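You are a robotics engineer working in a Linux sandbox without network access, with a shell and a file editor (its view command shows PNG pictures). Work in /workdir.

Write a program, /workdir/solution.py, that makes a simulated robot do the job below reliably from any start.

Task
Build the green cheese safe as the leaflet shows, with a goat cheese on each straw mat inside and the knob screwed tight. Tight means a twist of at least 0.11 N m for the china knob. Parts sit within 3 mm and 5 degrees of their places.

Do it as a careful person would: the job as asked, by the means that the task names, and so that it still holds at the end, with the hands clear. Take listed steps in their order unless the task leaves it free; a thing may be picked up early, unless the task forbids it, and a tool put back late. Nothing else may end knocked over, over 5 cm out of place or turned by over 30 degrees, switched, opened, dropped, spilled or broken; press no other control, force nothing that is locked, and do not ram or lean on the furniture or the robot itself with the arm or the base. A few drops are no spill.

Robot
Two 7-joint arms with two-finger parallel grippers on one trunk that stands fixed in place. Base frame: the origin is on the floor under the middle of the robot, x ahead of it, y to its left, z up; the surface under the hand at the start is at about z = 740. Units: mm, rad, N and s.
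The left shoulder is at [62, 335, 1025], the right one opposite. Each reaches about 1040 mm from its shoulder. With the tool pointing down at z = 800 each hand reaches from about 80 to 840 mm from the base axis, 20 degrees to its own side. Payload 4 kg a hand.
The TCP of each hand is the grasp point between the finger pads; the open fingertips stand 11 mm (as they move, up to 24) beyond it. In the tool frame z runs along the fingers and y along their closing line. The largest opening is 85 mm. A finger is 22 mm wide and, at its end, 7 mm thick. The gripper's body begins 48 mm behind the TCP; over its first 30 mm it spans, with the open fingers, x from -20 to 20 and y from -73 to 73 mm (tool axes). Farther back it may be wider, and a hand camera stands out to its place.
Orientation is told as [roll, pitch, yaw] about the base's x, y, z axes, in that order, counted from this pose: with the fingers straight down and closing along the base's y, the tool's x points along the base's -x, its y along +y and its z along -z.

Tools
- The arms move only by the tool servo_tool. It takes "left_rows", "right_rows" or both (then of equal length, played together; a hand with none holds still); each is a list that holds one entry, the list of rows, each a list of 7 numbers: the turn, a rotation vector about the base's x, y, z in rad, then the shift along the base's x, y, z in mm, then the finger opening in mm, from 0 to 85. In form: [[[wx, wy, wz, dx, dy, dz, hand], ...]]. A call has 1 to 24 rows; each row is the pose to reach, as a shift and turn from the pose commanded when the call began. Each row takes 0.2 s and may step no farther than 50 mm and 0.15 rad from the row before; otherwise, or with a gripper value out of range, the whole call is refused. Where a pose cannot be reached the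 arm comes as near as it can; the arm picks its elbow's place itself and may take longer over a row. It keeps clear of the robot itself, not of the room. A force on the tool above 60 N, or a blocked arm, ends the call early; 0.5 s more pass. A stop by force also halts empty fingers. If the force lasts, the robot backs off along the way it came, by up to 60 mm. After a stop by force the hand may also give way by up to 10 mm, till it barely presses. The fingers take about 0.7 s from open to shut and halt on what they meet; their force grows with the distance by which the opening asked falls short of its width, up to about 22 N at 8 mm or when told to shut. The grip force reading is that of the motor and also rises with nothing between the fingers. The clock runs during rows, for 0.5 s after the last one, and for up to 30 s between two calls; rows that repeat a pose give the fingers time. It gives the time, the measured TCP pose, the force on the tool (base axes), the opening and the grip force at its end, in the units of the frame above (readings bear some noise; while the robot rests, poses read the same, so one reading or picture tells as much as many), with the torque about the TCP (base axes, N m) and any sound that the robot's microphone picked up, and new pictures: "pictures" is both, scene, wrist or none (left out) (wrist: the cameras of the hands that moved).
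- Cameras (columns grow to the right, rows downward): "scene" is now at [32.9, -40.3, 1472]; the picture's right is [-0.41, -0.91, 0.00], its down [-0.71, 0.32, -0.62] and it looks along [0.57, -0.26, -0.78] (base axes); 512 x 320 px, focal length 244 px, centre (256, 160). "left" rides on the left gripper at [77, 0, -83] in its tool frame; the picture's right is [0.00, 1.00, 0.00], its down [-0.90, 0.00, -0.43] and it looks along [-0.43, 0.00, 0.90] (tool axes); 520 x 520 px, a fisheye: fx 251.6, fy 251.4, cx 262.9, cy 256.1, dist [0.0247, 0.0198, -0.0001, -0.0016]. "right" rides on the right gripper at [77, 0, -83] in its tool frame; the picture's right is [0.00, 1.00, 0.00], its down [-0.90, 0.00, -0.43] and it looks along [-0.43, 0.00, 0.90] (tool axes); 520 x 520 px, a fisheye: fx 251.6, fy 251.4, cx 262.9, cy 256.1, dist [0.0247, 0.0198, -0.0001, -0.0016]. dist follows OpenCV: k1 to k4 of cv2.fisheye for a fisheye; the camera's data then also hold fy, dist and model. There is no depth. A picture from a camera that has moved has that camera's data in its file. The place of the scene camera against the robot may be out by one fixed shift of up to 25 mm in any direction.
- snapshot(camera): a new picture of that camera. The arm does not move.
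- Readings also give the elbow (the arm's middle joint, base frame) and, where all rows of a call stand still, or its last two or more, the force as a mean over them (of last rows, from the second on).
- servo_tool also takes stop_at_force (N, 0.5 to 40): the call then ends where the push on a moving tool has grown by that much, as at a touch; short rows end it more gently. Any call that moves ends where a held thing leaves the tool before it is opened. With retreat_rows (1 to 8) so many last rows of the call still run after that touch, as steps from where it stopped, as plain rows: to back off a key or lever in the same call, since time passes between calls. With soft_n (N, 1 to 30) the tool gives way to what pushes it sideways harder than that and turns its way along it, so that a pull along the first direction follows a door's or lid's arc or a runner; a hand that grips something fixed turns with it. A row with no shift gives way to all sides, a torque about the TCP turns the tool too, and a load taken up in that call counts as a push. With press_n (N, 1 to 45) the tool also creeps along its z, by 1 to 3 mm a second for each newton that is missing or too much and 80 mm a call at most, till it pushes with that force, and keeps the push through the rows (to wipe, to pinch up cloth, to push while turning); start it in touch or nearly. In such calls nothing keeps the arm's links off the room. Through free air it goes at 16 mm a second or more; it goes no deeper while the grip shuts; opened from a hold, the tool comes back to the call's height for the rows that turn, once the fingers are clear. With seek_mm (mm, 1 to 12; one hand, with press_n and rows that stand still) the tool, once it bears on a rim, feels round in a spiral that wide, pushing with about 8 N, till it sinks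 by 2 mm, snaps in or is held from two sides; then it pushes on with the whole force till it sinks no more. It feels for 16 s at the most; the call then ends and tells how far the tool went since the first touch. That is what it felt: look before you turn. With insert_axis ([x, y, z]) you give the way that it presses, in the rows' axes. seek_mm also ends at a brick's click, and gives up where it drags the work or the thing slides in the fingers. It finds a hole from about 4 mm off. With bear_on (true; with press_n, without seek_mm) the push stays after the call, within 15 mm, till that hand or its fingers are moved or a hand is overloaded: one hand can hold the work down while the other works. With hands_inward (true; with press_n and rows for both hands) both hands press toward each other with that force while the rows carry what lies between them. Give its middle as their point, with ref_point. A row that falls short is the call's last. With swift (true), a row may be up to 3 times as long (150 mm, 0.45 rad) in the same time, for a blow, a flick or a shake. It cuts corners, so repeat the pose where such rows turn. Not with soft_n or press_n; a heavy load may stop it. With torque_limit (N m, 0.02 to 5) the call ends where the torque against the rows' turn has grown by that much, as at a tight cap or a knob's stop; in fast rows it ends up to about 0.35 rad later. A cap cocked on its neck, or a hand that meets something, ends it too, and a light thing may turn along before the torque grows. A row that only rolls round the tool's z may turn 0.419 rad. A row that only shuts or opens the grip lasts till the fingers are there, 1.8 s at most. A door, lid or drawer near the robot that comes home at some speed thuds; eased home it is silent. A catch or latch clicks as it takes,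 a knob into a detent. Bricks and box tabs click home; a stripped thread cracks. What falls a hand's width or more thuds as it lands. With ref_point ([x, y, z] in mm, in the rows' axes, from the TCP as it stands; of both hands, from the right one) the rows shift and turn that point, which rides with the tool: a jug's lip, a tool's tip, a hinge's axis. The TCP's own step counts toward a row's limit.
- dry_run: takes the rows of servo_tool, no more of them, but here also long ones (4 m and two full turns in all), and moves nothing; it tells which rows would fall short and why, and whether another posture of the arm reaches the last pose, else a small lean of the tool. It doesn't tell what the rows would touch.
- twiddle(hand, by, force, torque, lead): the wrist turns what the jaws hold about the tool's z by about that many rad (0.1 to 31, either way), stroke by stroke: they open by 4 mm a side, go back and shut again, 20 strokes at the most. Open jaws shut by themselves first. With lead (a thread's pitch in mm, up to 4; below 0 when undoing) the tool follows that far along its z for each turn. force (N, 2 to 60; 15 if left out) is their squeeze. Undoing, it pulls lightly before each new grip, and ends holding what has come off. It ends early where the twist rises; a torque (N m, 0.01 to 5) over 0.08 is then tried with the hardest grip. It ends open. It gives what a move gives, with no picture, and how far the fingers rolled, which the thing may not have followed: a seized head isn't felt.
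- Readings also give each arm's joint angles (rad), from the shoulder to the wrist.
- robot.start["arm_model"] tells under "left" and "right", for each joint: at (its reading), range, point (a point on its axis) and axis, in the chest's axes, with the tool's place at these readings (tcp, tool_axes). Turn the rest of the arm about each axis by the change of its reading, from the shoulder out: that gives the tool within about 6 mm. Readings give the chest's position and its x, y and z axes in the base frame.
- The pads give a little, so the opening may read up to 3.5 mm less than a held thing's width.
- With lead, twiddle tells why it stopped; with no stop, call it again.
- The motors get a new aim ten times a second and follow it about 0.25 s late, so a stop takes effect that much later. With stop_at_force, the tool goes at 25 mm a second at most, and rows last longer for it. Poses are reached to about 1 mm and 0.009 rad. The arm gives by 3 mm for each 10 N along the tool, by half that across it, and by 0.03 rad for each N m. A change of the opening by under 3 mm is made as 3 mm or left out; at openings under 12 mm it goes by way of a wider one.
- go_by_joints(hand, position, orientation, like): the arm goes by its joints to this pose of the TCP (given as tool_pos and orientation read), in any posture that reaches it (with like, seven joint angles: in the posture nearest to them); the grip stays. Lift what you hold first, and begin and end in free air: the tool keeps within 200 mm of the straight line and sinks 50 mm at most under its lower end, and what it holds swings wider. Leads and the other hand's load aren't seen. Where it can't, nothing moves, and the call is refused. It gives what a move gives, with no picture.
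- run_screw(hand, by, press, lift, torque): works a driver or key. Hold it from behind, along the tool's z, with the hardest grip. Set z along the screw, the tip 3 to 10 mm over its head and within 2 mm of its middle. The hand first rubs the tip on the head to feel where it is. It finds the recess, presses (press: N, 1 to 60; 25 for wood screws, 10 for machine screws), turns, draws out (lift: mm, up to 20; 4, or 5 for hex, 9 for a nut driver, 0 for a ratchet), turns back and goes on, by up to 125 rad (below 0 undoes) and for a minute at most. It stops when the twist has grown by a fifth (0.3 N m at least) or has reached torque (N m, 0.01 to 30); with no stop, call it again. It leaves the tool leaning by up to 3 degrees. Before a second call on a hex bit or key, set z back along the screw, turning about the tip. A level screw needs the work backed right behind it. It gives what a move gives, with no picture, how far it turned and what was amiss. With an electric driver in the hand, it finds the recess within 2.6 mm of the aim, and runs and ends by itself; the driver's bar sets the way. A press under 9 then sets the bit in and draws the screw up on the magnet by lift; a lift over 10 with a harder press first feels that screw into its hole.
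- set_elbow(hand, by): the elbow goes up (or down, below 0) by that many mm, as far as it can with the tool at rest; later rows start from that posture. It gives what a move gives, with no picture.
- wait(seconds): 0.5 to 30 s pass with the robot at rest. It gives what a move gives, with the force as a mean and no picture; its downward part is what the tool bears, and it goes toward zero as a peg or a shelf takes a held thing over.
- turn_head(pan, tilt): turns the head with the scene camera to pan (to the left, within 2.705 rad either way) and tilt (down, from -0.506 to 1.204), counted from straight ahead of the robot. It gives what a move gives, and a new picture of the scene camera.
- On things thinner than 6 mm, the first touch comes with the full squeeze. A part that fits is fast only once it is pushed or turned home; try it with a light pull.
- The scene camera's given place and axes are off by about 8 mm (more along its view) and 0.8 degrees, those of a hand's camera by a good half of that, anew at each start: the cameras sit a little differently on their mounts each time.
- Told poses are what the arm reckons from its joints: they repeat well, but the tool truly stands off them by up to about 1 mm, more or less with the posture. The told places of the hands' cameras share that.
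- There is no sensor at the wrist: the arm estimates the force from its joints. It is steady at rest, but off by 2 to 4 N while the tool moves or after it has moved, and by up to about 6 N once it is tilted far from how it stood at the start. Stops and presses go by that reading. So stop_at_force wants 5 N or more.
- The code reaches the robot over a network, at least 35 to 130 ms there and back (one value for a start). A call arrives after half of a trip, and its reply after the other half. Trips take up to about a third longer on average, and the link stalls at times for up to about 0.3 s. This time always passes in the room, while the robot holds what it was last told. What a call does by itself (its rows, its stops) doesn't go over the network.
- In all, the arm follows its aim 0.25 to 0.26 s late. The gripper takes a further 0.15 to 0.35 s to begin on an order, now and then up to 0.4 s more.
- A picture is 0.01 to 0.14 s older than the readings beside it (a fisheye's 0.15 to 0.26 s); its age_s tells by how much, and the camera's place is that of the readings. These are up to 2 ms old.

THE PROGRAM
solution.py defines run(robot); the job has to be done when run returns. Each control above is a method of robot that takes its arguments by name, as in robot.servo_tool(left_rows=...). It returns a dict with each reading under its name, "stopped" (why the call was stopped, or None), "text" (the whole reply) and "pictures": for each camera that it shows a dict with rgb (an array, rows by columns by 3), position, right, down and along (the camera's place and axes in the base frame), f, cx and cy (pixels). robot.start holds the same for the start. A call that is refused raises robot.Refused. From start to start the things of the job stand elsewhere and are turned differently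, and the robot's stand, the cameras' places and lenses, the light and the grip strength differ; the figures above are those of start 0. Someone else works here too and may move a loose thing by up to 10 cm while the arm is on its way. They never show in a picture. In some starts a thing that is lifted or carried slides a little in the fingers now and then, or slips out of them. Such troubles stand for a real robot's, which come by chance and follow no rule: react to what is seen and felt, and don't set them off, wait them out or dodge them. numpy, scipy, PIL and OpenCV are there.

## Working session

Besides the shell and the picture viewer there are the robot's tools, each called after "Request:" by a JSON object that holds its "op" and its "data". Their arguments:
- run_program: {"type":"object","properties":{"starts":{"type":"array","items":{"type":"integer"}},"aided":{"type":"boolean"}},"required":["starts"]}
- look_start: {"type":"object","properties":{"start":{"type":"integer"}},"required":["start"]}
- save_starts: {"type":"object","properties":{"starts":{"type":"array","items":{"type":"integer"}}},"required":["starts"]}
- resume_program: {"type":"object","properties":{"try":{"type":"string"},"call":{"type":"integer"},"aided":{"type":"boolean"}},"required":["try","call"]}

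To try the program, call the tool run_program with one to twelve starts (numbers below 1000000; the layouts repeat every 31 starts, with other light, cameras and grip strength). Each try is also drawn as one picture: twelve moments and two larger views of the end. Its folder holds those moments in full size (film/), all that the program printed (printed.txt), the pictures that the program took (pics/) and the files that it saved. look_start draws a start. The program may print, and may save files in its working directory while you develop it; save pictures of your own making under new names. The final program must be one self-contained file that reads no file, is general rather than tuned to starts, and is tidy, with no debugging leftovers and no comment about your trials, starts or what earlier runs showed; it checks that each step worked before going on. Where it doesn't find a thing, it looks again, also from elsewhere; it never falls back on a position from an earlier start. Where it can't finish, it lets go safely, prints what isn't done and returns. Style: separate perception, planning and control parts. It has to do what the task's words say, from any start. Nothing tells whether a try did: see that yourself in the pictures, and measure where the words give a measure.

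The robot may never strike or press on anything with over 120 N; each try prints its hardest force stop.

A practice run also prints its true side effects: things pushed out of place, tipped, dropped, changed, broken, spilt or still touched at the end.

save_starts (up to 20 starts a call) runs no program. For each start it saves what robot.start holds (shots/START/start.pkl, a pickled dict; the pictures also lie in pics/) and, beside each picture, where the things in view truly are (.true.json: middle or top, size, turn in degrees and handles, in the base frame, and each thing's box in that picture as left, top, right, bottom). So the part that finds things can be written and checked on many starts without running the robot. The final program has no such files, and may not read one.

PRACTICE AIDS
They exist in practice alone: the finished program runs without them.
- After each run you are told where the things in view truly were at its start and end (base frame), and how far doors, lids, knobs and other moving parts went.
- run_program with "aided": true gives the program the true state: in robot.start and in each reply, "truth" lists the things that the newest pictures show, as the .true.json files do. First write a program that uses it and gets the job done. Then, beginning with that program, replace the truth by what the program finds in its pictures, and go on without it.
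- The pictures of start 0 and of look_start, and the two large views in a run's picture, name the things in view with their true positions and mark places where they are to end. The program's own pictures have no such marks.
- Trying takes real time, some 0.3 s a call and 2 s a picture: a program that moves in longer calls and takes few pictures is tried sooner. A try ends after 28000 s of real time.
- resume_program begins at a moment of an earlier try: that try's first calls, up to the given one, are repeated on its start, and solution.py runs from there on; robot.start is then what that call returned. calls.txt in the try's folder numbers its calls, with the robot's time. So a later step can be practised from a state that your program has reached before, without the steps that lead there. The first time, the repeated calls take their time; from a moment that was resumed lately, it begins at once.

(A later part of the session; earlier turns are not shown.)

```bash
cd /workdir; cat src/c_view.py
```

```text
# =====================================================================================
# Perception
# =====================================================================================

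CHANNELS = np.array([[1 / 3, 1 / 3, 1 / 3], [-1, 1, 0], [0, -1, 1]], np.float32)
LIGHT, GREENNESS, BLUENESS = range(3)
GAMMA, BLACK_LEVEL = 2.2, 4.0
EDGE_STEP = 0.11


def finger_length(opening):
    """How far the fingertips stand beyond the TCP; they swing on an arc as they shut."""
    return float(np.sqrt(57.15 ** 2 - (opening / 2 - 5) ** 2) - 32.4)


def gripper_blocks(opening):
    """The corners of blocks that enclose the palm, the links and the fingers, in the tool frame."""
    inner, tip = opening / 2, finger_length(opening)
    blocks = [slab((-90, 30, 42), (-54, 14, 36))]
    for side in (-1, 1):
        def corners(*levels):
            return np.array([(x, side * y, z) for z, wide, near, far in levels
                             for x in (-wide, wide) for y in (near, far)], float)
        blocks.append(corners((tip, 11, inner, inner + 7.5), (tip - 38, 11, inner, inner + 15)))
        blocks.append(corners((tip - 38, 14, inner + 1, inner + 20), (tip - 48, 19.5, inner + 1, inner + 31),
                              (-70, 19.5, 10, 73)))
    return blocks


class View:
    """One picture from a hand's camera. Its mount is a shared record of that camera's error."""

    def __init__(self, picture, tool, opening, mount):
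        axes = np.column_stack([picture["right"], picture["down"], picture["along"]])
        self.told = frame(picture["position"], Rotation.from_matrix(axes).as_matrix())
        self.tool, self.mount = tool, mount
        self.focus = np.array([picture["f"], picture["fy"]])
        self.centre = np.array([picture["cx"], picture["cy"]])
        self.lens = np.r_[np.asarray(picture["dist"])[::-1], 1.0]
        self.rgb = cv2.GaussianBlur((255 * (picture["rgb"] / 255) ** GAMMA).astype(np.float32), (0, 0), 0.6)
        self.planes = np.log(self.rgb + BLACK_LEVEL) @ CHANNELS.T / GAMMA
        self.opening = opening
        self.clear = self._clear_pixels()

    @property
    def pose(self):
        return self.told @ twist(self.mount)

    def project(self, points, camera=None):
        camera = self.pose if camera is None else camera
        local = (np.asarray(points, float) - camera[:3, 3]) @ camera[:3, :3]
        off_axis = np.hypot(local[..., 0], local[..., 1]) + 1e-9
        angle = np.arctan2(off_axis, local[..., 2])
        scale = angle * np.polyval(self.lens, angle ** 2) / off_axis
        return self.centre + self.focus * local[..., :2] * scale[..., None]

    def _clear_pixels(self):
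        """Where the picture shows the room, rather than the gripper or the rim of the lens."""
        clear = np.zeros(self.rgb.shape[:2], np.uint8)
        cv2.circle(clear, tuple(int(c) for c in self.centre), int(1.1 * self.focus[0]), 1, -1)
        clear[:3] = clear[-3:] = clear[:, :3] = clear[:, -3:] = 0
        gripper = np.zeros_like(clear)
        for block in gripper_blocks(self.opening):
            outline = self.project(carry(self.tool, block)).round().astype(np.int32)
            cv2.fillConvexPoly(gripper, cv2.convexHull(outline), 1)
        slack = 5 if self.mount.any() else 29
        return clear & (1 - cv2.dilate(gripper, np.ones((slack, slack), np.uint8)))

    @staticmethod
    def sample(image, pixels, how=cv2.INTER_LINEAR):
        """The image's values at a grid of pixel places."""
        return cv2.remap(image, pixels.astype(np.float32), None, how)

    def shows(self, pixels):
        columns, rows = np.moveaxis(np.clip(pixels.round().astype(int), 0, min(self.clear.shape) - 1), -1, 0)
        return self.clear[rows, columns] > 0

    def colours(self, points, others):
        """The channels' values at points in the room, and which of these the view shows."""
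        pixels = self.project(points)
        seen = self.shows(pixels) & ~hidden(points, self.pose[:3, 3], others.solids)
        return self.sample(self.planes, pixels[None])[0], seen


def hidden(points, eye, solids):
    """Which points lie behind one of the solids, as seen from the eye."""
    behind = np.zeros(len(points), bool)
    rays = points - eye
    for planes, _ in solids:
        outside = planes[:, :3] @ eye + planes[:, 3] + 0.25
        rate = rays @ planes[:, :3].T
        crossing = -outside / np.where(np.abs(rate) < 1e-9, 1e-9, rate)
        enter = np.where(rate < 0, crossing, 0).max(axis=1)
        leave = np.where(rate >= 0, crossing, 1).min(axis=1)
        behind |= enter < np.minimum(leave, 1)
    return behind


def visible_runs(view, shape, pose, others):
    """The runs of a shape that the view should show, and which of them are creases within its outline."""
    eye = carry(inverse(pose), view.pose[:3, 3])
    runs = shape.runs
    sight = unit(eye - runs[:, MIDDLE])
    facing_a, facing_b = (np.sum(sight * runs[:, face], axis=1) for face in (FACE_A, FACE_B))
    crease = (facing_a > 0.15) & (facing_b > 0.15) & (runs[:, SHARP] > 0)
    keep = (facing_a * facing_b < 0) | crease
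    runs, crease = runs[keep], crease[keep]
    if len(runs):
        places = carry(pose, runs[:, MIDDLE])
        keep = view.shows(view.project(places)) & ~hidden(runs[:, MIDDLE], eye, shape.solids)
        keep &= ~hidden(places, view.pose[:3, 3], others.solids)
        runs, crease = runs[keep], crease[keep]
    return runs, crease


def edge_profiles(view, runs, crease, pose, reach):
    """For each run: its pixel, its normal in the picture, and the strength of an edge at offsets along that."""
    camera = inverse(pose) @ view.pose
    middle = view.project(runs[:, MIDDLE], camera)
    span = view.project(runs[:, MIDDLE] + runs[:, SPAN], camera) - middle
    normal = unit(span[:, ::-1] * (1, -1))
    outward = view.project(runs[:, MIDDLE] + runs[:, OUTWARD], camera) - middle
    normal *= np.where(np.sum(outward * normal, axis=1) < 0, -1, 1)[:, None]
    offsets = np.arange(-reach - 1.5, reach + 1.6, 0.5)
    across = middle[:, None] + offsets[:, None] * normal[:, None]
    colours = np.mean([view.sample(view.rgb, across + k * span[:, None]) for k in (-1, -0.5, 0, 0.5, 1)], axis=0)
    level = cv2.blur(colours, (17, 1), borderType=cv2.BORDER_REPLICATE)[:, 2:-2] + BLACK_LEVEL
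    step = (colours[:, 4:] - colours[:, :-4]) / level @ CHANNELS.T
    strength = np.where(crease[:, None], 0.5 * np.abs(step[..., LIGHT]), np.einsum("ntc,nc->nt", step, runs[:, CUE]))
    strength *= view.shows(across[:, 2:-2]) * (np.linalg.norm(span, axis=1) > 0.25)[:, None]
    return middle, normal, offsets[2:-2], strength


class Match:
    """The edges that one view shows near those of a shape."""

    def __init__(self, view, shape, pose, others, reach):
        self.view = view
        runs, crease = visible_runs(view, shape, pose, others)
        if reach > 3:
            runs, crease = runs[~crease], crease[~crease]
        self.points, self.outline, self.weight = runs[:, MIDDLE], ~crease, np.zeros(len(runs))
        self.pixels = self.normal = np.zeros((len(runs), 2))
        if len(runs):
            middle, self.normal, offsets, strength = edge_profiles(view, runs, crease, pose, reach)
            left, here, right = strength[:, :-2], strength[:, 1:-1], strength[:, 2:]
            peaks = (here >= left) & (here > right) & (here > 0.4 * EDGE_STEP)
            merit = peaks * here * np.exp(-0.5 * (offsets[1:-1] / reach) ** 2)
            best = (np.arange(len(runs)), merit.argmax(axis=1))
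            bend = np.minimum(left[best] - 2 * here[best] + right[best], -1e-9)
            found = offsets[1:-1][best[1]] + np.clip(0.25 * (left[best] - right[best]) / bend, -0.25, 0.25)
            self.pixels = middle + found[:, None] * self.normal
            self.weight = peaks[best] * np.minimum(here[best] / EDGE_STEP, 1.0)

    def misses(self, pose, camera=None):
        """By how many pixels the shape's edges lie off the seen ones."""
        return np.sum((self.view.project(carry(pose, self.points), camera) - self.pixels) * self.normal, axis=1)


def robust_solve(misses, weight, start, spread, scale):
    """Least squares that discounts misses beyond the scale; the unknowns are expected within their spread of 0."""
    values = np.array(start, float)
    for _ in range(4):
        now = misses(values)
        slopes = np.column_stack([(misses(values + 1e-3 * step) - now) / 1e-3 for step in np.diag(spread)])
        trust = weight / (1 + (now / scale) ** 2)
        normal = slopes.T @ (slopes * trust[:, None]) + np.eye(len(values))
        values -= spread * np.linalg.solve(normal, slopes.T @ (trust * now) + values / spread)
    return values, spread * np.sqrt(np.diag(np.linalg.inv(normal)))


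class Fit:
    """A shape laid over pictures. `freedom` gives the spread of its shifts and turns about `pivot`."""

    def __init__(self, views, shape, pose, freedom, others=Shape(), reaches=(8, 5, 3, 2), pivot=None):
        freedom = np.array(freedom, float)
        free = np.flatnonzero(freedom)
        pivot = frame(pose[:3, 3]) if pivot is None else pivot
        local = inverse(pivot) @ pose

        def posed(values):
            six = np.zeros(6)
            six[free] = values
            return pivot @ twist(six) @ local

        def misses(values):
            there = posed(values)
            return np.concatenate([match.misses(there) for match in matches])

        values = np.zeros(len(free))
        for reach in reaches:
            matches = [Match(view, shape, posed(values), others, reach) for view in views]
            weight = np.concatenate([match.weight for match in matches])
            values, self.doubt = robust_solve(misses, weight, values, freedom[free], 0.3 * reach)
        self.pose, self.change = posed(values), values
        outline = np.concatenate([match.outline for match in matches])
        self.count = int(outline.sum())
        self.support = float(np.sum(outline * weight * np.exp(-0.5 * misses(values) ** 2)))
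        self.quality = self.support / max(self.count, 1)


ON_TABLE = (20, 20, 0, 0, 0, 0.2)
ROUND_ON_TABLE = (20, 20, 0, 0, 0, 0)
ROUGHLY = (8, 8, 5, 0.015, 0.015, 0.05)


def calibrate(views, things):
    """Finds a camera's error on its mount from its views of things at rest, given as (shape, rough pose)."""
    mount = views[0].mount
    spread = np.r_[4, 4, 7, 0.007, 0.007, 0.007, [20, 20, 0.2] * len(things)]

    def posed(values, index):
        x, y, yaw = values[6 + 3 * index:9 + 3 * index]
        return shifted(things[index][1], (x, y, 0)) @ turned(yaw)

    def misses(values):
        error, poses = twist(values[:6]), [posed(values, index) for index in range(len(things))]
        return np.concatenate([match.misses(poses[index], match.view.told @ error) for index, match in matches])

    matches = []
    for (index, (shape, pose)), view in itertools.product(enumerate(things), views):
        fit = Fit([view], shape, pose, ROUGHLY, reaches=(14, 9, 5, 3))
        if fit.support > 30 and fit.quality > 0.5:
            matches.append((index, Match(view, shape, fit.pose, Shape(), 2)))
    if len(matches) < 3:
        return False
    values = np.r_[mount, np.zeros(3 * len(things))]
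    weight = np.concatenate([match.weight for _, match in matches])
    for scale in (30, 4, 1):
        values, doubt = robust_solve(misses, weight, values, spread, scale)
    mount[:] = values[:6]
    return doubt[:3].max() < 1.5 and np.average(np.abs(misses(values)) < 1.5, weights=weight) > 0.8
```

```bash
cd /workdir; cat src/d_find.py; cat dev/pv.py; cat dev/t12.py
```

```text
SEARCH_CORNER, SEARCH_CELL, SEARCH_SIZE = np.array([300.0, -690.0]), 3.0, (250, 460)
FULL_CONTRAST = 0.15


class Slices:
    """Pictures blended on level planes. What lies at a plane's height shows sharp on it, seen from above."""

    def __init__(self, views):
        self.views, self.planes = views, {}
        self.grid = np.stack(np.indices(SEARCH_SIZE), axis=-1) * SEARCH_CELL + SEARCH_CORNER
        self.casts = [np.median(image[weight >= 0.3 * weight.max()], axis=0)
                      for image, weight in (self._lay(view, 0.0) for view in views)]

    def _lay(self, view, height):
        points = np.dstack([self.grid, np.full(SEARCH_SIZE, TABLE + height)])
        pixels = view.project(points)
        nearness = 1e5 / np.sum((points - view.pose[:3, 3]) ** 2, axis=2)
        return view.sample(view.planes, pixels), view.sample(view.clear, pixels, cv2.INTER_NEAREST) * nearness

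    def at(self, height, gains):
        """How much of a colour shows at a height over the table."""
        if height not in self.planes:
            total, weights = 0.0, 1e-6
            for view, cast in zip(self.views, self.casts):
                image, weight = self._lay(view, height)
                total, weights = total + (image - cast) * weight[..., None], weights + weight[..., None]
            self.planes[height] = cv2.GaussianBlur((total / weights).astype(np.float32), (0, 0), 0.6)
        return self.planes[height] @ np.float32(gains)

    def spots(self, probes, yaws, count):
        """The level poses at which most probes find their contrast, best first, each with its score."""
        rim = int(max(np.linalg.norm([inside, outside], axis=1).max() for _, _, inside, outside in probes)
                  / SEARCH_CELL) + 1
        images = {key: np.pad(self.at(*key) / FULL_CONTRAST, rim) for key in {probe[:2] for probe in probes}}
        best, best_yaw = np.full(SEARCH_SIZE, -1.0), np.zeros(SEARCH_SIZE)
        for yaw in yaws:
            turn, score = spin(yaw * UP)[:2, :2] / SEARCH_CELL, 0.0
            for height, gains, *places in probes:
                inside, outside = (images[height, gains][i:i + SEARCH_SIZE[0], j:j + SEARCH_SIZE[1]]
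                                   for i, j in np.round(places @ turn.T).astype(int) + rim)
                score = score + np.tanh(inside - outside) / len(probes)
            best_yaw[score > best] = yaw
            best = np.maximum(best, score)
        found = []
        for _ in range(count):
            cell = np.unravel_index(best.argmax(), SEARCH_SIZE)
            found.append((flat(*self.grid[cell], TABLE, best_yaw[cell]), float(best[cell])))
            best[np.linalg.norm(self.grid - self.grid[cell], axis=2) < 25] = -1
        return found


# A probe compares two places on a slice: (height, gains of the channels, inside, outside).
GREENER, REDDER, WHITER, WOODIER = (0, 1, 0), (0, -1, 0), (0.1, 0, 0.7), (0, 0, -1)
DARKER, PALER = (-0.4, 0, 0), (0.3, 0.7, 0)


def round_probes(height, gains, inner, outer, centre=(0, 0), count=12):
    return [(height, gains, centre + inner * way[:2], centre + outer * way[:2]) for way in ring(1, 0, count)]


def side_probes(height, gains, start, end, inner, outer, count):
    """Probes along a straight edge, with the outside on its right."""
    outward = unit(np.subtract(end, start)[::-1] * (1.0, -1.0))
    return [(height, gains, place - inner * outward, place + outer * outward)
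            for place in np.linspace(start, end, 2 * count + 1)[1::2]]


def oblong_probes(height, gains, half_x, half_y, count):
    corners = np.array([(-1, -1), (1, -1), (1, 1), (-1, 1)]) * (half_x, half_y)
    return [probe for start, end in zip(corners, np.roll(corners, -1, axis=0))
            for probe in side_probes(height, gains, start, end, 5, 8, count)]


def plate_probes(height):
    return (oblong_probes(height, GREENER, PLATE_HALF, PLATE_HALF, 4)
            + [probe for corner in CORNERS for probe in round_probes(height, DARKER, 3, 13, corner, 4)])


def moved_probes(probes, pose):
    turn, place = pose[:2, :2], pose[:2, 3]
    return [(round(height + pose[2, 3]), gains, turn @ inside + place, turn @ outside + place)
            for height, gains, inside, outside in probes]


FLOOR_PROBES = plate_probes(FLOOR_HEIGHT)
ROOF_PROBES = plate_probes(ROOF_PLATE) + round_probes(42, REDDER, 8, 34)
CHEESE_PROBES = round_probes(28, WHITER, 18, 34)
KNOB_PROBES = round_probes(28, WHITER, 10, 23)
POST_PROBES = [(height, WOODIER, np.array([0, 6 * side]), np.array([0, 24 * side]))
               for height in (0, 40, 78) for side in (-1, 1)]
PANEL_PROBES = [(93, GREENER, np.array([x, 0]), np.array([x * reach, side])) for x in (-51, -18, 18, 51)
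                for reach, side in ((1, -12), (1, 12), (1.4, 0)) if side or abs(x) > 50]
HOLDER_PROBES = [(HOLDER_HEIGHT, PALER, np.array([-20, y]), np.array([-36, y])) for y in np.linspace(-98, 98, 8)]
RACK_PROBES = [(24, PALER, np.array([67 * side, y]), np.array([82 * side, y]))
               for y in (-42, 0, 42) for side in (-1, 1)]
LEAFLET_PROBES = (side_probes(0, WHITER, (0, 210), (0, -210), 6, 7, 24)
                  + [probe for z in (0, 42) for side in (-1, 1) for probe in side_probes(
                      z, WHITER, *[(0.36 * z + x, 210 * side) for x in (30, 5)[::side]], 8, 12, 2)])

# How each kind of thing is searched for: its probes, and the yaws at which they are tried.
LOOKS = {
    "roof": (ROOF_PROBES, degrees(0, 90, 4)),
    "floor": (FLOOR_PROBES, degrees(0, 90, 4)),
    "rack": (RACK_PROBES, degrees(-180, 180, 4)),
    "holder": (HOLDER_PROBES, degrees(-80, 81, 4)),
    "leaflet": (LEAFLET_PROBES, degrees(-40, 41, 2)),
    "cheese": (CHEESE_PROBES, [0.0]),
    "knob": (KNOB_PROBES, [0.0]),
    "post": (POST_PROBES, degrees(0, 90, 15)),
    "panel": (PANEL_PROBES, degrees(0, 180, 4)),
}
SHAPES = {"roof": ROOF, "floor": FLOOR, "rack": RACK, "holder": HOLDER, "leaflet": LEAFLET,
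          "cheese": CHEESE, "knob": KNOB, "post": POST, "panel": PANEL}
SEEN_WELL = 0.55


def mats_turn(views, floor):
    """The turn of the floor's frame that brings the mats, which are yellower than the floor, to their places."""
    yellowness = np.zeros(2)
    for view in views:
        patches = [carry(floor @ turned(turn) @ place, lathe((0, 7), (0, 14)))
                   for turn in (0, QUARTER) for place in MAT_PLACES]
        colours, seen = view.colours(np.vstack(patches), Shape())
        if seen.all():
            yellowness -= (colours[:, GREENNESS] + colours[:, BLUENESS]).reshape(2, -1).mean(axis=1)
    return turned(QUARTER * yellowness.argmax())


def grooves_turn(views, post, others):
    """The turn of a post's frame that points its x and y out of the grooves, which show as dark stripes."""
    across = np.array([(13.3, y, z) for z in range(25, 96, 7) for y in (-9, 0, 9)], float)
    grooved = np.zeros(4)
    for view, side in itertools.product(views, range(4)):
        face = post @ turned(side * QUARTER)
        sight = view.pose[:3, 3] - carry(face, (13, 0, 60))
        width = unit(sight[:2]) @ face[:2, 0] * 7 * view.focus[0] / np.linalg.norm(sight)
        colours, seen = view.colours(carry(face, across), others)
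        light, seen = colours[:, LIGHT].reshape(-1, 3), seen.reshape(-1, 3).all(axis=1)
        if width > 2.5 and seen.sum() > 3:
            darkness = np.median((light[:, [0, 2]].min(axis=1) - light[:, 1])[seen])
            grooved[side] += width * np.clip(darkness - 0.08, -0.1, 0.1)
    return turned(QUARTER * np.argmax([grooved @ np.roll((1, 1, -1, -1), side) for side in range(4)]))


class Thing:
    """Something on the table or borne by another thing. `place` is its pose on its bearer, None till it is found."""

    def __init__(self, name, bearer=None, place=None):
        self.name, self.shape, self.bearer, self.place = name, SHAPES[name], bearer, place
        self.built = False

    @property
    def root(self):
        return self.bearer.root if self.bearer else self

    @property
    def known(self):
        return self.place is not None and self.root.place is not None

    @property
    def pose(self):
        return self.bearer.pose @ self.place if self.bearer else self.place

    def put(self, pose, bearer=None):
        self.bearer, self.place = bearer, inverse(bearer.pose) @ pose if bearer else pose


class Room:
    """What is known of the things on the table."""

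    def __init__(self):
        self.roof, self.floor, self.rack, self.holder, self.leaflet, *self.cheeses, self.knob = self.things = [
            Thing(name) for name in ("roof", "floor", "rack", "holder", "leaflet", "cheese", "cheese", "knob")]
        self.posts = [Thing("post", self.holder, slot) for slot in POST_SLOTS]
        self.panels = [Thing("panel", self.rack, slot) for slot in PANEL_SLOTS]
        self.things += self.posts + self.panels

    def load(self, thing):
        """The thing and all that it bears, each with its pose in the thing's frame."""
        return [(thing, np.eye(4))] + [(upper, other.place @ place) for other in self.things if other.bearer is thing
                                       for upper, place in self.load(other)]

    def whole(self, thing):
        return join(part.shape.at(place) for part, place in self.load(thing))

    def around(self, *things):
        """The bodies of everything but these things and their loads."""
        left_out = [part for thing in things for part, _ in self.load(thing)]
        return join(other.shape.at(other.pose).unseen() for other in self.things
                    if other.known and other not in left_out)

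    def fit(self, thing, views, pose=None, freedom=None, **options):
        if freedom is None:
            freedom = ON_TABLE if len(LOOKS[thing.name][1]) > 1 else ROUND_ON_TABLE
        return Fit(views, self.whole(thing), thing.pose if pose is None else pose, freedom,
                   self.around(thing), **options)

    def candidates(self, thing, slices, count):
        """Where the thing could stand on the table without being inside another."""
        probes = [probe for part, place in self.load(thing) for probe in moved_probes(LOOKS[part.name][0], place)]
        taken = [(other.pose, other.shape.solids[0]) for other in self.things
                 if other.known and other.root is other and other is not thing]
        return [pose for pose, _ in slices.spots(probes, LOOKS[thing.name][1], count)
                if all((planes @ inverse(there) @ (*pose[:2, 3], TABLE + 10, 1)).max() > 12
                       for there, (planes, _) in taken)]

    def search(self, thing, slices):
        thing.place = None
        fits = [self.fit(thing, slices.views, pose) for pose in self.candidates(thing, slices, 8)[:5]]
        best = max(fits, key=lambda fit: fit.support / (fit.count + 10), default=None)
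        note("search", thing.name, [(round(f.quality, 2), f.count, *f.pose[:2, 3].round().tolist()) for f in fits])  #DEV
        if best and best.quality > (0.3 if thing is self.leaflet else SEEN_WELL):
            thing.put(best.pose)

    def update(self, views):
        """Brings all things up to date from views of the whole table; tells which were not found."""
        slices, lost = Slices(views), []
        for thing in [thing for thing in self.things if not thing.bearer]:
            fit = self.fit(thing, views) if thing.known else None
            if fit and fit.quality > SEEN_WELL:
                thing.put(fit.pose)
            elif not (fit and thing is self.leaflet):
                thing.place = None
                lost.append(thing)
        for thing in lost:
            self.search(thing, slices)
        if self.floor.known and len(self.load(self.floor)) == 1:
            self.floor.place = self.floor.place @ mats_turn(views, self.floor.pose)
        for post in self.posts:
            if post.known and not post.built:
                post.place = post.place @ grooves_turn(views, post.pose, self.around(post))
        return [thing for thing in lost if not thing.known]


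import sys,pickle,glob,json,os
sys.path.insert(0,'/workdir/dev')
note=lambda *a:None
for f in sorted(glob.glob('/workdir/src/*.py')): exec(compile(open(f).read(),f,'exec'))
from vis import mont
from reach import things
np.set_printoptions(precision=2,suppress=True,linewidth=170)
D=np.radians
CAM=frame((77,0,-83),Rotation.from_matrix(np.array([[0,1,0],[-.9026,0,-.4305],[-.4305,0,.9026]]).T).as_matrix())
def mkview(r,h,mount,opening=None):
    p=r['pictures'][h]
    if h+'_tool_pos' in r:
        tool=frame(r[h+'_tool_pos'],Rotation.from_euler('xyz',r[h+'_orientation']).as_matrix()@TOOL_DOWN); w=r[h+'_gripper_width']
    else:
        tool=frame(p['position'],Rotation.from_matrix(np.column_stack([p['right'],p['down'],p['along']])).as_matrix())@inverse(CAM); w=opening or 85
    v=View(p,tool,w,mount); v.raw=p['rgb']; return v
def pk(f,mount,opening=None):
    r=pickle.load(open(f,'rb')); return mkview(r,list(r['pictures'])[0],mount,opening)
def overlay(v,items,sc=2,box=None,others=Shape(),mask=True,pad=15):
    im=cv2.resize(v.raw[:,:,::-1],None,fx=sc,fy=sc,interpolation=cv2.INTER_CUBIC); P=[]
    if mask:
        cs,_=cv2.findContours(cv2.resize(v.clear,None,fx=sc,fy=sc,interpolation=cv2.INTER_NEAREST),cv2.RETR_LIST,cv2.CHAIN_APPROX_NONE); cv2.drawContours(im,cs,-1,(255,120,0),1)
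    for shape,pose in items:
        runs,cr=visible_runs(v,shape,pose,others)
        if not len(runs): continue
        a=v.project(carry(pose,runs[:,MIDDLE]-runs[:,SPAN]*.6)); b=v.project(carry(pose,runs[:,MIDDLE]+runs[:,SPAN]*.6)); P.append(a)
        for p,q,c in zip(a,b,cr): cv2.line(im,tuple((((p+.5)*sc-.5)*16).astype(int)),tuple((((q+.5)*sc-.5)*16).astype(int)),(255,0,0) if c else (255,0,255),1,cv2.LINE_AA,4)
    if box=='auto' and P:
        P=np.vstack(P); box=np.clip(np.r_[P.min(0)-pad,P.max(0)+pad],0,520).astype(int)
    if box is not None and not isinstance(box,str): im=im[int(box[1]*sc):int(box[3]*sc),int(box[0]*sc):int(box[2]*sc)]
    return im[::-1,::-1].copy()
def rectv(v,o,u,w,half,res=6,grid=5):
    hx,hy=half; a=np.arange(-hx*res,hx*res+1)/res; b=np.arange(-hy*res,hy*res+1)/res; A,B=np.meshgrid(a,b)
    X=np.array(o,float)+A[...,None]*np.array(u)+B[...,None]*np.array(w)
    im=cv2.remap(v.raw,v.project(X).astype(np.float32),None,cv2.INTER_CUBIC)[:,:,::-1].copy()
    for x in range(-(int(hx)//grid)*grid,int(hx)+1,grid):
        for y in range(-(int(hy)//grid)*grid,int(hy)+1,grid): cv2.circle(im,(int((x+hx)*res),int((y+hy)*res)),1,(255,0,255) if x and y else (0,0,255),-1)
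    return im
def load(s,run='009'):
    L=pickle.load(open(f'/workdir/runs/{run}_start{s}/log.pkl','rb')); return L
def truths(L):
    T={}
    for tag,r in L:
        if tag.startswith('p_'): break
        for t in r.get('truth',[]): T[(t['name'],tuple(t['centre']))]=t
    G={}
    for (n,c),t in T.items(): G.setdefault(n,[]).append(t)
    return G
def tp(t,z=740): return flat(*t['centre'][:2],z,D(t['yaw']))
STARTS=(51,41,61,36,58,45,38,42,55,34)
from pv import *
import pv,time
CAL=pickle.load(open('/workdir/dev/cal.pkl','rb'))
NAMES={'floor':'cheese safe floor','roof':'cheese safe roof','cheese':'goat cheese','knob':'china knob','post':'grooved post','panel':'gauze panel','holder':'post holder','rack':'panel holder','leaflet':'cheese safe leaflet'}
for s in STARTS:
    L=load(s); G=truths(L); Ld=dict(L); t0=time.time(); out=[]
    pv.note=lambda a,n,f:out.append(n+' '+' '.join('%.2f'%q for q in sorted([x[0] for x in f])[::-1][:2]))
    V=[mkview(Ld[t],h,CAL[s,h] if (s,h)!=(45,'right') else np.zeros(6)) for t in 'ACB' for h in ('left','right')]
    R=Room(); lost=R.update(V); print(s,'%.1fs'%(time.time()-t0),[t.name for t in lost],' | '.join(out)); out=[]
    for t in R.things:
        if not t.known or NAMES[t.name] not in G: continue
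        c=carry(t.pose,(96,0,0)) if t.name=='leaflet' else t.pose[:3,3]
        u=min(G[NAMES[t.name]],key=lambda u:np.linalg.norm(c[:2]-u['centre'][:2]))
        per={'post':360,'floor':180,'panel':180}.get(t.name,90)
        out.append('%s %.1f%s'%(t.name[:3],np.linalg.norm(c[:2]-u['centre'][:2]),'' if t.name in('cheese','knob') else '/%.0f'%wrap(np.degrees(yaw_of(t.pose))-u['yaw'],per)))
    print('      ',' '.join(out))
```

```bash
cd /workdir; cat dev/xlib.py dev/e6.py dev/reach.py dev/vis.py; ls runs; ls runs/009_start61; cat runs/009_start61/calls.txt | head -50; tail -40 runs/009_start61/printed.txt
```

```text
import numpy as np, cv2, pickle, json
from scipy.spatial.transform import Rotation as Rot
R0=np.diag([-1.,1.,-1.])
def Rof(rpy): return Rot.from_euler('xyz',rpy).as_matrix()@R0
def down(yaw=0,pitch=0,roll=0): return Rof([roll,pitch,yaw])
class Bot:
    def __init__(s,robot):
        s.r=robot; s.last=robot.start; s.n=0
        s.p={h:np.array(s.last[h+'_tool_pos'],float) for h in('left','right')}
        s.R={h:Rof(s.last[h+'_orientation']) for h in('left','right')}
        s.w={h:min(85,s.last[h+'_gripper_width']) for h in('left','right')}
    def sync(s,h):
        s.p[h]=np.array(s.last[h+'_tool_pos'],float); s.R[h]=Rof(s.last[h+'_orientation'])
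    def go(s,h,p=None,R=None,w=None,step=45,rot=.14,hold=0,**k):
        p=s.p[h] if p is None else np.array(p,float); R=s.R[h] if R is None else R
        if w is not None: s.w[h]=w
        while True:
            d=p-s.p[h]; rv=Rot.from_matrix(R@s.R[h].T).as_rotvec()
            n=int(max(1,np.ceil(np.linalg.norm(d)/step),np.ceil(np.linalg.norm(rv)/rot)))
            m=min(n,24-hold)
            rows=[[*map(float,rv*i/n),*map(float,d*i/n),float(s.w[h])] for i in range(1,m+1)]
            if m==n: rows+=[rows[-1]]*hold
            s.last=s.r.servo_tool(**{h+'_rows':[rows]},**k)
            if s.last['stopped'] or k.get('press_n') or k.get('soft_n'):
                s.sync(h); return s.last
            s.p[h]=s.p[h]+d*m/n; s.R[h]=Rot.from_rotvec(rv*m/n).as_matrix()@s.R[h]
            if m==n: return s.last
    def show(s,h,tag=''):
        l=s.last
        print(tag,h,'t',l['time_s'],'cmd',np.round(s.p[h],1),'pos',l[h+'_tool_pos'],l[h+'_orientation'],'F',l[h+'_contact_force'],'T',l[h+'_torque'],'w',l[h+'_gripper_width'],l[h+'_finger_force'],'stop',l['stopped'])
    def snap(s,c,name):
        r=s.r.snapshot(camera=c); p=r['pictures'][c]
        pickle.dump({k:v for k,v in r.items()},open(name+'.pkl','wb'))
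        cv2.imwrite(name+'.png',p['rgb'][:,:,::-1]); return p
    def look(s,h,target,dist,R,name):
        cam=R@np.array([77,0,-83.]); al=R@np.array([-.43,0,.90])
        s.go(h,np.array(target)-al*dist-cam,R,hold=2); s.show(h,name); return s.snap(h,name)
def truth(r,name):
    T=r.get('truth') or []
    if isinstance(T,dict): T=T.get('things',[])
    return [(t['centre'],t['yaw'],t['tilt']) for t in T if t['name']==name]
def rz(d): return Rot.from_euler('z',d,degrees=True).as_matrix()
def run(robot):
    b=Bot(robot); D=np.radians; log=[]; T={}
    def keep(tag):
        log.append((tag,b.last)); pickle.dump(log,open('log.pkl','wb'))
        for n in set(t['name'] for t in b.last.get('truth',[])):
            for t in b.last['truth']:
                if t['name']==n:
                    L=T.setdefault(n,[]); L[:]=[u for u in L if np.linalg.norm(np.subtract(u['centre'],t['centre']))>15]+[t]
    def both(tag,pl,pr,Rl,Rr):
        rows={}; n=1
        for h,p,R in(('left',pl,Rl),('right',pr,Rr)):
            d=np.array(p,float)-b.p[h]; rv=Rot.from_matrix(R@b.R[h].T).as_rotvec(); rows[h]=(rv,d); b.p[h]=np.array(p,float); b.R[h]=R
            n=max(n,int(np.ceil(np.linalg.norm(d)/48)),int(np.ceil(np.linalg.norm(rv)/.145)))
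        a={h+'_rows':[[[*map(float,rv*min(i,n)/n),*map(float,d*min(i,n)/n),85.] for i in range(1,n+2)]] for h,(rv,d) in rows.items()}
        b.last=robot.servo_tool(pictures='wrist',**a); keep(tag)
        if 'out of reach' in b.last['text']: print(tag,'SHORT'); b.sync('left'); b.sync('right')
    def ori(yaw,lean=0): return Rot.from_euler('ZY',[yaw,-lean]).as_matrix()@R0
    keep('start')
    both('A',[500,330,1010],[500,-330,1010],ori(.15),ori(-.15))
    both('C',[580,300,980],[580,-300,980],ori(.15,.3),ori(-.15,.3))
    both('B',[540,120,990],[540,-120,990],ori(0),ori(0))
    c=lambda n,i=0:np.array(T[n][i]['centre'],float)
    F=c('cheese safe floor'); R=c('cheese safe roof'); rack=c('panel holder'); hold=c('post holder'); K=c('china knob')
    def over(p,z,dx=0,dy=0,lim=660): return [min(p[0]+dx,lim),p[1]+dy,z]
    both('P1',over(R,900,0,40),over(hold,950,-20,0,700),ori(.1),ori(-.1))
    both('P2',over(R,880,0,40),over(rack,930,10,0),ori(1.6),ori(-.1))
    both('P3',over(R,890,-30,60),over(F,900,-10,-30),ori(2.9),ori(-.1))
    both('P4',over(K,900,-30,30,680),over(F,900,-20,-30),ori(.3,.1),ori(-1.6))
    both('P5',[470,400,1000],over(F,900,-70,-30),ori(.3,.0),ori(-2.9))
    h='right'
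    b.go(h,[500,-250,1000],ori(-1.4)); b.go(h,R=ori(-.1))
    def go(tag,*a,**k):
        b.go(h,*a,pictures='wrist',**k); b.show(h,tag); keep(tag)
        if 'out of reach' in b.last['text']: print(tag,'SHORT'); b.sync(h)
    blocked=any(t['centre'][0]<F[0]-60 and abs(t['centre'][1]-F[1])<125 for t in T['goat cheese']+T['china knob'])
    if F[0]<585 or blocked: return
    post=max(T['grooved post'],key=lambda t:t['centre'][1]); P=np.array(post['centre']); py=(post['yaw']+45)%90-45
    fy=(T['cheese safe floor'][0]['yaw']+45)%90-45; t=F+rz(fy)@[-68,68,0]
    turn=-90 if int(F[0])%2 else 0
    b.go(h,[min(P[0],690),P[1],950],ori(D(py+turn)),w=40); b.go(h,[P[0],P[1],905]); go('p_above',hold=1); go('p_at',[P[0],P[1],838],hold=1); go('p_grip',w=0,hold=4)
    go('p_lift',[P[0],P[1],870],step=8); b.go(h,[P[0]-40,P[1]+60,950]); b.go(h,[t[0],t[1],950],ori(D(fy+turn))); go('p_over',[t[0],t[1],866],hold=2)
    go('p_in',[t[0],t[1],843],step=3,stop_at_force=10)
    print('before',truth(b.last,'cheese safe floor'))
    for k in range(3): go('drag',b.p[h]+[-30,0,0],step=6); print(truth(b.last,'cheese safe floor'),[p for p in truth(b.last,'grooved post') if p[0][2]>815])
    go('open',w=40,hold=3); go('up',b.p[h]+[0,0,80]); print(truth(b.last,'cheese safe floor'),[p for p in truth(b.last,'grooved post') if p[0][2]>815])
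import json,pickle,numpy as np
from collections import defaultdict
def things(s):
    T={}
    for c in ('scene','left','right'):
        for t in json.load(open(f'/workdir/shots/{s}/pics/000_{c}.true.json'))['things']: T[(t['name'],tuple(t['centre']))]=t
    G=defaultdict(list)
    for (n,c),t in T.items(): G[n].append(t)
    return G
S={'L':np.array([62,335,1025.]),'R':np.array([62,-335,1025.])}
def m(h,x,y,z): return 735-np.linalg.norm(np.array([x,y,z+309.5])-S[h])
if __name__=='__main__':
  print('trial: far-left post at carry height',m('R',599,118,1000),' at hover',m('R',599,118,872), 'retreat', m('R',603,79,990))
  for s in range(31):
    G=things(s); f=G['cheese safe floor'][0]; r=G['cheese safe roof'][0]
    a=np.radians(f['yaw']); M=np.array([[np.cos(a),-np.sin(a)],[np.sin(a),np.cos(a)]])
    def marg(c):
        po=min(m('R',*(c+M@[i*68,j*68]),900) for i in(1,-1) for j in(1,-1))
        pa=min(m('R',*(c+M@np.array(d)*68),980) for d in((1,0),(0,1),(-1,0),(0,-1)))
        return po,pa,m('L',*c,965),m('R',*c,965)
    c=np.array(f['centre'][:2])
    need=next(d for d in range(0,300,5) if min(marg(c-[d,0])[:2])>10)
    needL=next(d for d in range(0,300,5) if marg(c-[d,0])[2]>10)
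    ext=lambda t,h:(abs(np.cos(np.radians(t['yaw'])))+abs(np.sin(np.radians(t['yaw']))))*h
    xmin=min(r['centre'][0]-ext(r,88),np.mean([p['centre'][0] for p in G['gauze panel']])-ext(G['gauze panel'][0],72),*[q['centre'][0]-25 for q in G['goat cheese']+G['china knob']])
    print(s,c,'post %d panel %d L %d R %d'%marg(c),'| need',need,'needL',needL,'room %d'%(c[0]-ext(f,88)-xmin),'| roofpick L %d R %d'%(m('L',*r['centre'][:2],820),m('R',*r['centre'][:2],820)),'postpick %d'%min(m('R',*p['centre'][:2],870) for p in G['grooved post']),'cheese %d knob %d'%(min(m('L',*p['centre'][:2],800) for p in G['goat cheese']),m('L',*G['china knob'][0]['centre'][:2],810)))
import numpy as np, cv2, pickle, json
def load(f):
    if f.endswith('.pkl'):
        r=pickle.load(open(f,'rb')); return list(r['pictures'].values())[0]
    p=json.load(open(f[:-4]+'.json')); p['rgb']=cv2.imread(f)[:,:,::-1].copy(); return p
def proj(p,X):
    X=np.asarray(X,float); M=np.array([p['right'],p['down'],p['along']],float)
    c=(X-np.array(p['position']))@M.T
    if 'dist' not in p:
        return np.stack([p['cx']+p['f']*c[...,0]/c[...,2],p['cy']+p['f']*c[...,1]/c[...,2]],-1)
    r=np.hypot(c[...,0],c[...,1])+1e-9; t=np.arctan2(r,c[...,2]); k=p['dist']; t2=t*t
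    td=t*(1+t2*(k[0]+t2*(k[1]+t2*(k[2]+t2*k[3]))))
    return np.stack([p['cx']+p['f']*td*c[...,0]/r,p['cy']+p['fy']*td*c[...,1]/r],-1)
def rect(p,o,u,v,half,res=4,grid=10):
    # image x along u, image y along v
    hx,hy=(half,half) if np.isscalar(half) else half
    a=np.arange(-hx*res,hx*res+1)/res; b=np.arange(-hy*res,hy*res+1)/res
    A,B=np.meshgrid(a,b)
    X=np.array(o,float)+A[...,None]*np.array(u)+B[...,None]*np.array(v)
    m=proj(p,X).astype(np.float32)
    im=cv2.remap(p['rgb'],m[...,0],m[...,1],cv2.INTER_CUBIC)[:,:,::-1].copy()
    if grid:
        for x in range(-int(hx)//grid*grid,int(hx)+1,grid):
            for y in range(-int(hy)//grid*grid,int(hy)+1,grid):
                cv2.circle(im,(int((x+hx)*res),int((y+hy)*res)),1 if (x%50 or y%50) else 3,(255,0,255) if x and y else (0,0,255),-1)
    return im
def top(p,c,yaw,half,res=4,grid=10):
    a=np.radians(yaw); ex=np.array([np.cos(a),np.sin(a),0]); ey=np.array([-np.sin(a),np.cos(a),0])
    return rect(p,c,-ey,-ex,half,res,grid)
def mont(ims,cols,out):
    h=max(m.shape[0] for m in ims);w=max(m.shape[1] for m in ims)
    W=np.zeros((h*((len(ims)+cols-1)//cols),w*cols,3),np.uint8)
    for i,m in enumerate(ims):
        if m.ndim==2: m=np.dstack([m]*3)
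        W[i//cols*h:i//cols*h+m.shape[0],i%cols*w:i%cols*w+m.shape[1]]=m
    cv2.imwrite(out,W)
002_start1
004_start1
005_start1
006_start1
007_start10
007_start15
007_start20
008_start1
009_start34
009_start36
009_start38
009_start41
009_start42
009_start45
009_start51
009_start55
009_start58
009_start61
calls.txt
film
film.png
log.pkl
pics
printed.txt
solution.py
1 1.4 s servo_tool
2 2.7 s servo_tool
3 4.3 s servo_tool
4 6.2 s servo_tool
5 9.2 s servo_tool
6 11.8 s servo_tool
7 16.1 s servo_tool
8 18.7 s servo_tool
9 21.5 s servo_tool
10 24.0 s servo_tool
11 27.0 s servo_tool
12 27.9 s servo_tool
13 28.8 s servo_tool
14 30.0 s servo_tool
15 31.9 s servo_tool
16 33.3 s servo_tool
17 34.5 s servo_tool
18 36.0 s servo_tool
19 37.3 s servo_tool
20 39.5 s servo_tool
21 41.1 s servo_tool
22 42.6 s servo_tool
23 44.2 s servo_tool
24 46.6 s servo_tool
25 47.6 s servo_tool
p_above right t 28.8 cmd [ 683. -139.  905.] pos [682.6, -138.8, 905.1] [0.0, -0.002, -1.623] F [-0.6, -0.4, -0.6] T [0.0, -0.21, -0.03] w 40.5 0.0 stop None
p_at right t 30.0 cmd [ 683. -139.  838.] pos [682.6, -139.5, 838.0] [0.0, -0.002, -1.623] F [0.1, 1.6, 0.2] T [-0.36, -0.2, -0.19] w 40.5 0.1 stop None
p_grip right t 31.9 cmd [ 683. -139.  838.] pos [682.6, -139.5, 837.9] [0.0, -0.002, -1.623] F [0.3, 1.3, -0.1] T [-0.34, -0.19, -0.16] w 26.0 19.6 stop None
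p_lift right t 33.3 cmd [ 683. -139.  870.] pos [683.2, -138.3, 870.5] [0.0, -0.002, -1.623] F [-1.7, 0.8, 0.1] T [-0.06, -0.36, -0.25] w 26.0 19.7 stop None
p_over right t 37.3 cmd [541.5  99.3 866. ] pos [541.4, 99.4, 866.1] [-0.002, 0.0, -1.522] F [-1.6, 0.6, -2.0] T [-0.07, -0.11, -0.04] w 26.0 19.8 stop None
p_in right t 39.5 cmd [541.5  99.3 843. ] pos [541.9, 99.9, 845.8] [-0.003, 0.0, -1.522] F [-1.1, 0.6, 5.9] T [-0.21, 0.06, 0.1] w 26.0 19.8 stop None
before [([613.0, 35.0, 754.0], -87.0, 0)]
drag right t 41.1 cmd [511.5  99.3 843. ] pos [515.6, 98.9, 845.8] [0.012, 0.004, -1.52] F [4.4, 1.8, 2.3] T [-0.14, -0.2, 0.04] w 26.5 20.1 stop None
[([591.0, 37.0, 754.0], -85.0, 0)] [([516.0, 99.0, 818.0], -86.0, 1)]
drag right t 42.6 cmd [481.5  99.3 843. ] pos [485.3, 99.3, 845.3] [0.011, 0.002, -1.52] F [4.1, 1.8, 1.9] T [-0.25, -0.25, 0.04] w 26.5 20.0 stop None
[([561.0, 37.0, 754.0], -85.0, 0)] [([485.0, 99.0, 818.0], -86.0, 1)]
drag right t 44.2 cmd [451.5  99.3 843. ] pos [455.3, 99.1, 844.8] [0.011, 0.004, -1.52] F [3.8, 1.0, 2.7] T [0.02, -0.39, -0.03] w 26.5 20.1 stop None
[([531.0, 36.0, 754.0], -85.0, 0)] [([456.0, 99.0, 818.0], -86.0, 2)]
open right t 46.6 cmd [451.5  99.3 843. ] pos [455.1, 98.9, 844.8] [0.011, 0.004, -1.519] F [-0.8, 0.5, 0.1] T [-0.06, -0.12, -0.2] w 40.5 0.1 stop None
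up right t 47.6 cmd [451.5  99.3 923. ] pos [451.4, 98.8, 923.8] [0.002, 0.003, -1.519] F [-0.6, -1.1, -1.5] T [0.07, -0.01, -0.14] w 40.5 0.0 stop None
[([531.0, 36.0, 754.0], -85.0, 0)] [([456.0, 98.0, 818.0], -86.0, 0)]
```

View /workdir/start0/pics/000_scene.png

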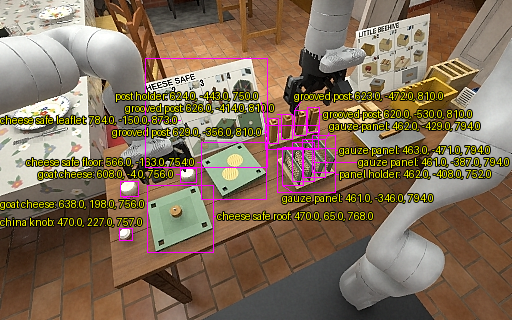

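```bash
cd /workdir; python3 dev/reach.py; cat dev/laytab.py; python3 dev/laytab.py 2>&1 | head -40
```

```text
trial: far-left post at carry height -22.96982129897492  at hover 15.229029482294322 retreat 0.5428875693285136
0 [ 566. -163.] post 93 panel 79 L -16 R 146 | need 0 needL 40 room 84 | roofpick L 234 R 154 postpick 124 cheese 86 knob 302
1 [527.  54.] post 8 panel 26 L 137 R 79 | need 5 needL 0 room 17 | roofpick L 196 R -67 postpick 119 cheese 14 knob 81
2 [647. -93.] post 1 panel -14 L -31 R 54 | need 30 needL 60 room 23 | roofpick L 148 R 5 postpick -10 cheese -87 knob 45
3 [457.  44.] post 66 panel 76 L 184 R 133 | need 0 needL 0 room -17 | roofpick L 236 R -73 postpick 134 cheese 34 knob 75
4 [514.  39.] post 27 panel 43 L 139 R 97 | need 0 needL 0 room 44 | roofpick L 307 R -24 postpick 138 cheese 44 knob 284
5 [588.  47.] post -33 panel -17 L 85 R 38 | need 60 needL 0 room 89 | roofpick L 276 R -34 postpick 62 cheese -43 knob 104
6 [611. -80.] post 14 panel 17 L 2 R 80 | need 0 needL 10 room 115 | roofpick L 241 R 67 postpick 77 cheese -49 knob 87
7 [593. -62.] post 21 panel 25 L 26 R 87 | need 0 needL 0 room 36 | roofpick L 199 R 24 postpick 56 cheese -112 knob 11
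8 [588. -17.] post 4 panel 9 L 54 R 71 | need 10 needL 0 room 66 | roofpick L 237 R -3 postpick 101 cheese 5 knob 76
9 [529. -93.] post 100 panel 85 L 54 R 152 | need 0 needL 0 room -19 | roofpick L 214 R 62 postpick 67 cheese 59 knob 15
10 [653.  -1.] post -61 panel -41 L 10 R 11 | need 90 needL 0 room 109 | roofpick L 232 R -41 postpick 28 cheese 35 knob 125
11 [521.  45.] post 33 panel 21 L 137 R 88 | need 0 needL 0 room -6 | roofpick L 267 R -51 postpick 82 cheese 12 knob 116
12 [ 575. -102.] post 50 panel 65 L 16 R 118 | need 0 needL 0 room -6 | roofpick L 188 R 51 postpick 73 cheese 11 knob 203
13 [512. -21.] post 68 panel 69 L 109 R 132 | need 0 needL 0 room 47 | roofpick L 313 R 29 postpick 124 cheese 155 knob 65
14 [699. -30.] post -88 panel -66 L -40 R -14 | need 115 needL 65 room 97 | roofpick L 192 R -31 postpick 0 cheese 38 knob -62
15 [ 625. -143.] post 24 panel 27 L -44 R 89 | need 0 needL 80 room 4 | roofpick L 112 R 48 postpick 27 cheese -21 knob -15
16 [573.  14.] post -3 panel 12 L 81 R 67 | need 20 needL 0 room 36 | roofpick L 240 R 1 postpick 86 cheese 49 knob 95
17 [649. -48.] post -32 panel -27 L -8 R 35 | need 50 needL 25 room 45 | roofpick L 163 R -42 postpick 16 cheese -11 knob 229
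18 [511. -67.] post 89 panel 100 L 82 R 155 | need 0 needL 0 room 29 | roofpick L 241 R 66 postpick 180 cheese 168 knob 344
19 [ 524. -102.] post 99 panel 97 L 51 R 160 | need 0 needL 0 room 60 | roofpick L 238 R 119 postpick 145 cheese 89 knob 377
20 [710. -74.] post -76 panel -70 L -70 R -6 | need 100 needL 105 room 114 | roofpick L 152 R -2 postpick 31 cheese -67 knob 172
21 [534.  -1.] post 37 panel 45 L 104 R 105 | need 0 needL 0 room 90 | roofpick L 330 R 25 postpick 127 cheese 165 knob 199
22 [607. -59.] post 10 panel 10 L 17 R 75 | need 0 needL 0 room 29 | roofpick L 181 R 25 postpick 59 cheese 18 knob -12
23 [ 529. -118.] post 99 panel 101 L 38 R 162 | need 0 needL 0 room 1 | roofpick L 154 R 43 postpick 89 cheese -4 knob 146
24 [542. -50.] post 60 panel 59 L 71 R 123 | need 0 needL 0 room 31 | roofpick L 224 R 50 postpick 67 cheese 4 knob 88
25 [581.  37.] post -19 panel -11 L 86 R 49 | need 40 needL 0 room 77 | roofpick L 250 R -108 postpick 111 cheese 91 knob 271
26 [ 634. -117.] post 7 panel 11 L -35 R 73 | need 5 needL 65 room 67 | roofpick L 158 R 62 postpick 31 cheese -4 knob 22
27 [652.  -7.] post -56 panel -42 L 8 R 15 | need 85 needL 5 room 90 | roofpick L 117 R -69 postpick 27 cheese -126 knob -47
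28 [604.   3.] post -20 panel -10 L 52 R 49 | need 40 needL 0 room 50 | roofpick L 215 R -16 postpick 20 cheese -12 knob 27
29 [571. -69.] post 49 panel 42 L 38 R 108 | need 0 needL 0 room -6 | roofpick L 199 R -25 postpick 15 cheese -21 knob -2
30 [613.  35.] post -44 panel -34 L 59 R 25 | need 75 needL 0 room 114 | roofpick L 277 R -1 postpick 65 cheese 16 knob 57
import sys; sys.path.insert(0,'/workdir/dev')
from reach import *
for s in range(31):
    G=things(s)
    c=lambda n:' '.join('%d,%d'%tuple(t['centre'][:2]) for t in G[n])
    y=lambda n:int(G[n][0]['yaw']) if G[n] else None
    print(s,'F',c('cheese safe floor'),y('cheese safe floor'),'| R',c('cheese safe roof'),y('cheese safe roof'),'| C',c('goat cheese'),'| K',c('china knob'),'| rack',c('panel holder'),y('panel holder'),'| hold',c('post holder'),y('post holder'),'| L',c('cheese safe leaflet'),y('cheese safe leaflet'))
0 F 566,-163 -82 | R 470,65 -90 | C 608,-4 638,198 | K 470,227 | rack 462,-408 -89 | hold 624,-443 -93 | L 784,-150 -90
1 F 527,54 177 | R 585,264 -92 | C 777,342 595,413 | K 703,417 | rack 490,-204 -91 | hold 640,-259 -87 | L 811,31 -88
2 F 647,-93 -73 | R 605,141 88 | C 875,239 766,165 | K 743,289 | rack 600,-342 -100 | hold  None | L  None
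3 F 457,44 96 | R 548,303 -77 | C 612,100 757,330 | K 708,429 | rack 452,-161 -88 | hold 618,-239 -86 | L 767,-67 -91
4 F 514,39 -99 | R 475,294 -87 | C 746,292 623,365 | K 490,438 | rack 452,-188 -81 | hold 603,-250 -96 | L 773,-6 -91
5 F 588,47 -92 | R 506,285 -83 | C 653,317 834,282 | K 674,218 | rack 512,-199 -77 | hold 663,-182 -95 | L 828,-5 -93
6 F 611,-80 -91 | R 508,151 100 | C 836,240 675,141 | K 703,329 | rack 510,-307 -85 | hold 686,-306 -93 | L  None
7 F 593,-62 91 | R 558,163 -88 | C 708,184 901,250 | K 729,72 | rack 569,-276 -64 | hold 713,-296 -89 | L  None
8 F 588,-17 -86 | R 535,222 75 | C 690,157 783,262 | K 713,305 | rack  None | hold  None | L  None
9 F 529,-93 17 | R 531,136 -87 | C 681,78 689,196 | K 773,277 | rack 537,-310 -91 | hold 690,-394 -87 | L 834,-100 -90
10 F 653,-1 -13 | R 548,262 -107 | C 736,168 710,321 | K 660,409 | rack 595,-268 -92 | hold 728,-273 -94 | L  None
11 F 521,45 30 | R 516,299 16 | C 779,352 688,170 | K 672,299 | rack 510,-201 -117 | hold 671,-254 -91 | L 839,30 -90
12 F 575,-102 157 | R 556,126 1 | C 776,250 723,89 | K 580,261 | rack  None | hold  None | L  None
13 F 512,-21 -82 | R 459,239 -94 | C 610,168 605,369 | K 725,322 | rack 461,-251 -108 | hold 627,-258 -91 | L 781,-18 -89
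14 F 699,-30 -111 | R 582,219 -176 | C 535,65 747,242 | K 853,303 | rack 609,-272 -94 | hold 761,-292 -77 | L  None
15 F 625,-143 83 | R 612,63 -89 | C 723,205 760,55 | K 796,212 | rack 601,-350 -88 | hold 745,-380 -93 | L  None
16 F 573,14 -95 | R 531,219 -91 | C 742,355 638,360 | K 680,202 | rack 541,-231 -97 | hold 673,-263 -89 | L  None
17 F 649,-48 -89 | R 609,207 -85 | C 765,98 791,237 | K 559,336 | rack 589,-300 -90 | hold 749,-282 -91 | L  None
18 F 511,-67 -9 | R 508,152 -169 | C 543,308 622,326 | K 441,321 | rack 455,-293 -88 | hold 585,-341 -89 | L 776,-101 -90
19 F 524,-102 3 | R 486,99 -91 | C 693,229 562,253 | K 396,249 | rack 491,-331 -91 | hold 620,-343 -93 | L 772,-76 -89
20 F 710,-74 -94 | R 605,153 -79 | C 784,95 859,293 | K 616,318 | rack 606,-309 -97 | hold 734,-310 -93 | L  None
21 F 534,-1 93 | R 444,254 87 | C 392,46 624,293 | K 588,369 | rack 453,-229 -103 | hold 631,-242 -83 | L 789,-23 -90
22 F 607,-59 -85 | R 572,147 -91 | C 735,105 525,295 | K 799,254 | rack 576,-294 -79 | hold 713,-322 -89 | L  None
23 F 529,-118 176 | R 585,105 -171 | C 793,267 463,258 | K 639,266 | rack 520,-349 -103 | hold 678,-354 -95 | L 837,-110 -90
24 F 542,-50 7 | R 528,155 -88 | C 787,300 674,293 | K 680,172 | rack 512,-278 -123 | hold 692,-270 -91 | L 836,-28 -90
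25 F 581,37 -84 | R 535,355 92 | C 432,16 697,272 | K 487,176 | rack 505,-176 -92 | hold 642,-231 -86 | L 833,-3 -92
26 F 634,-117 -96 | R 573,90 0 | C 731,31 727,129 | K 757,211 | rack 562,-328 -71 | hold 742,-355 -92 | L  None
27 F 652,-7 -97 | R 655,198 91 | C 488,30 917,275 | K 839,318 | rack  None | hold  None | L  None
28 F 604,3 0 | R 558,220 -177 | C 801,259 710,146 | K 763,336 | rack 580,-261 -87 | hold 717,-226 -100 | L  None
29 F 571,-69 11 | R 574,218 -82 | C 806,226 724,251 | K 739,58 | rack 588,-286 -79 | hold 732,-248 -97 | L  None
30 F 613,35 -87 | R 499,249 -93 | C 665,360 770,426 | K 733,348 | rack  None | hold  None | L  None
```

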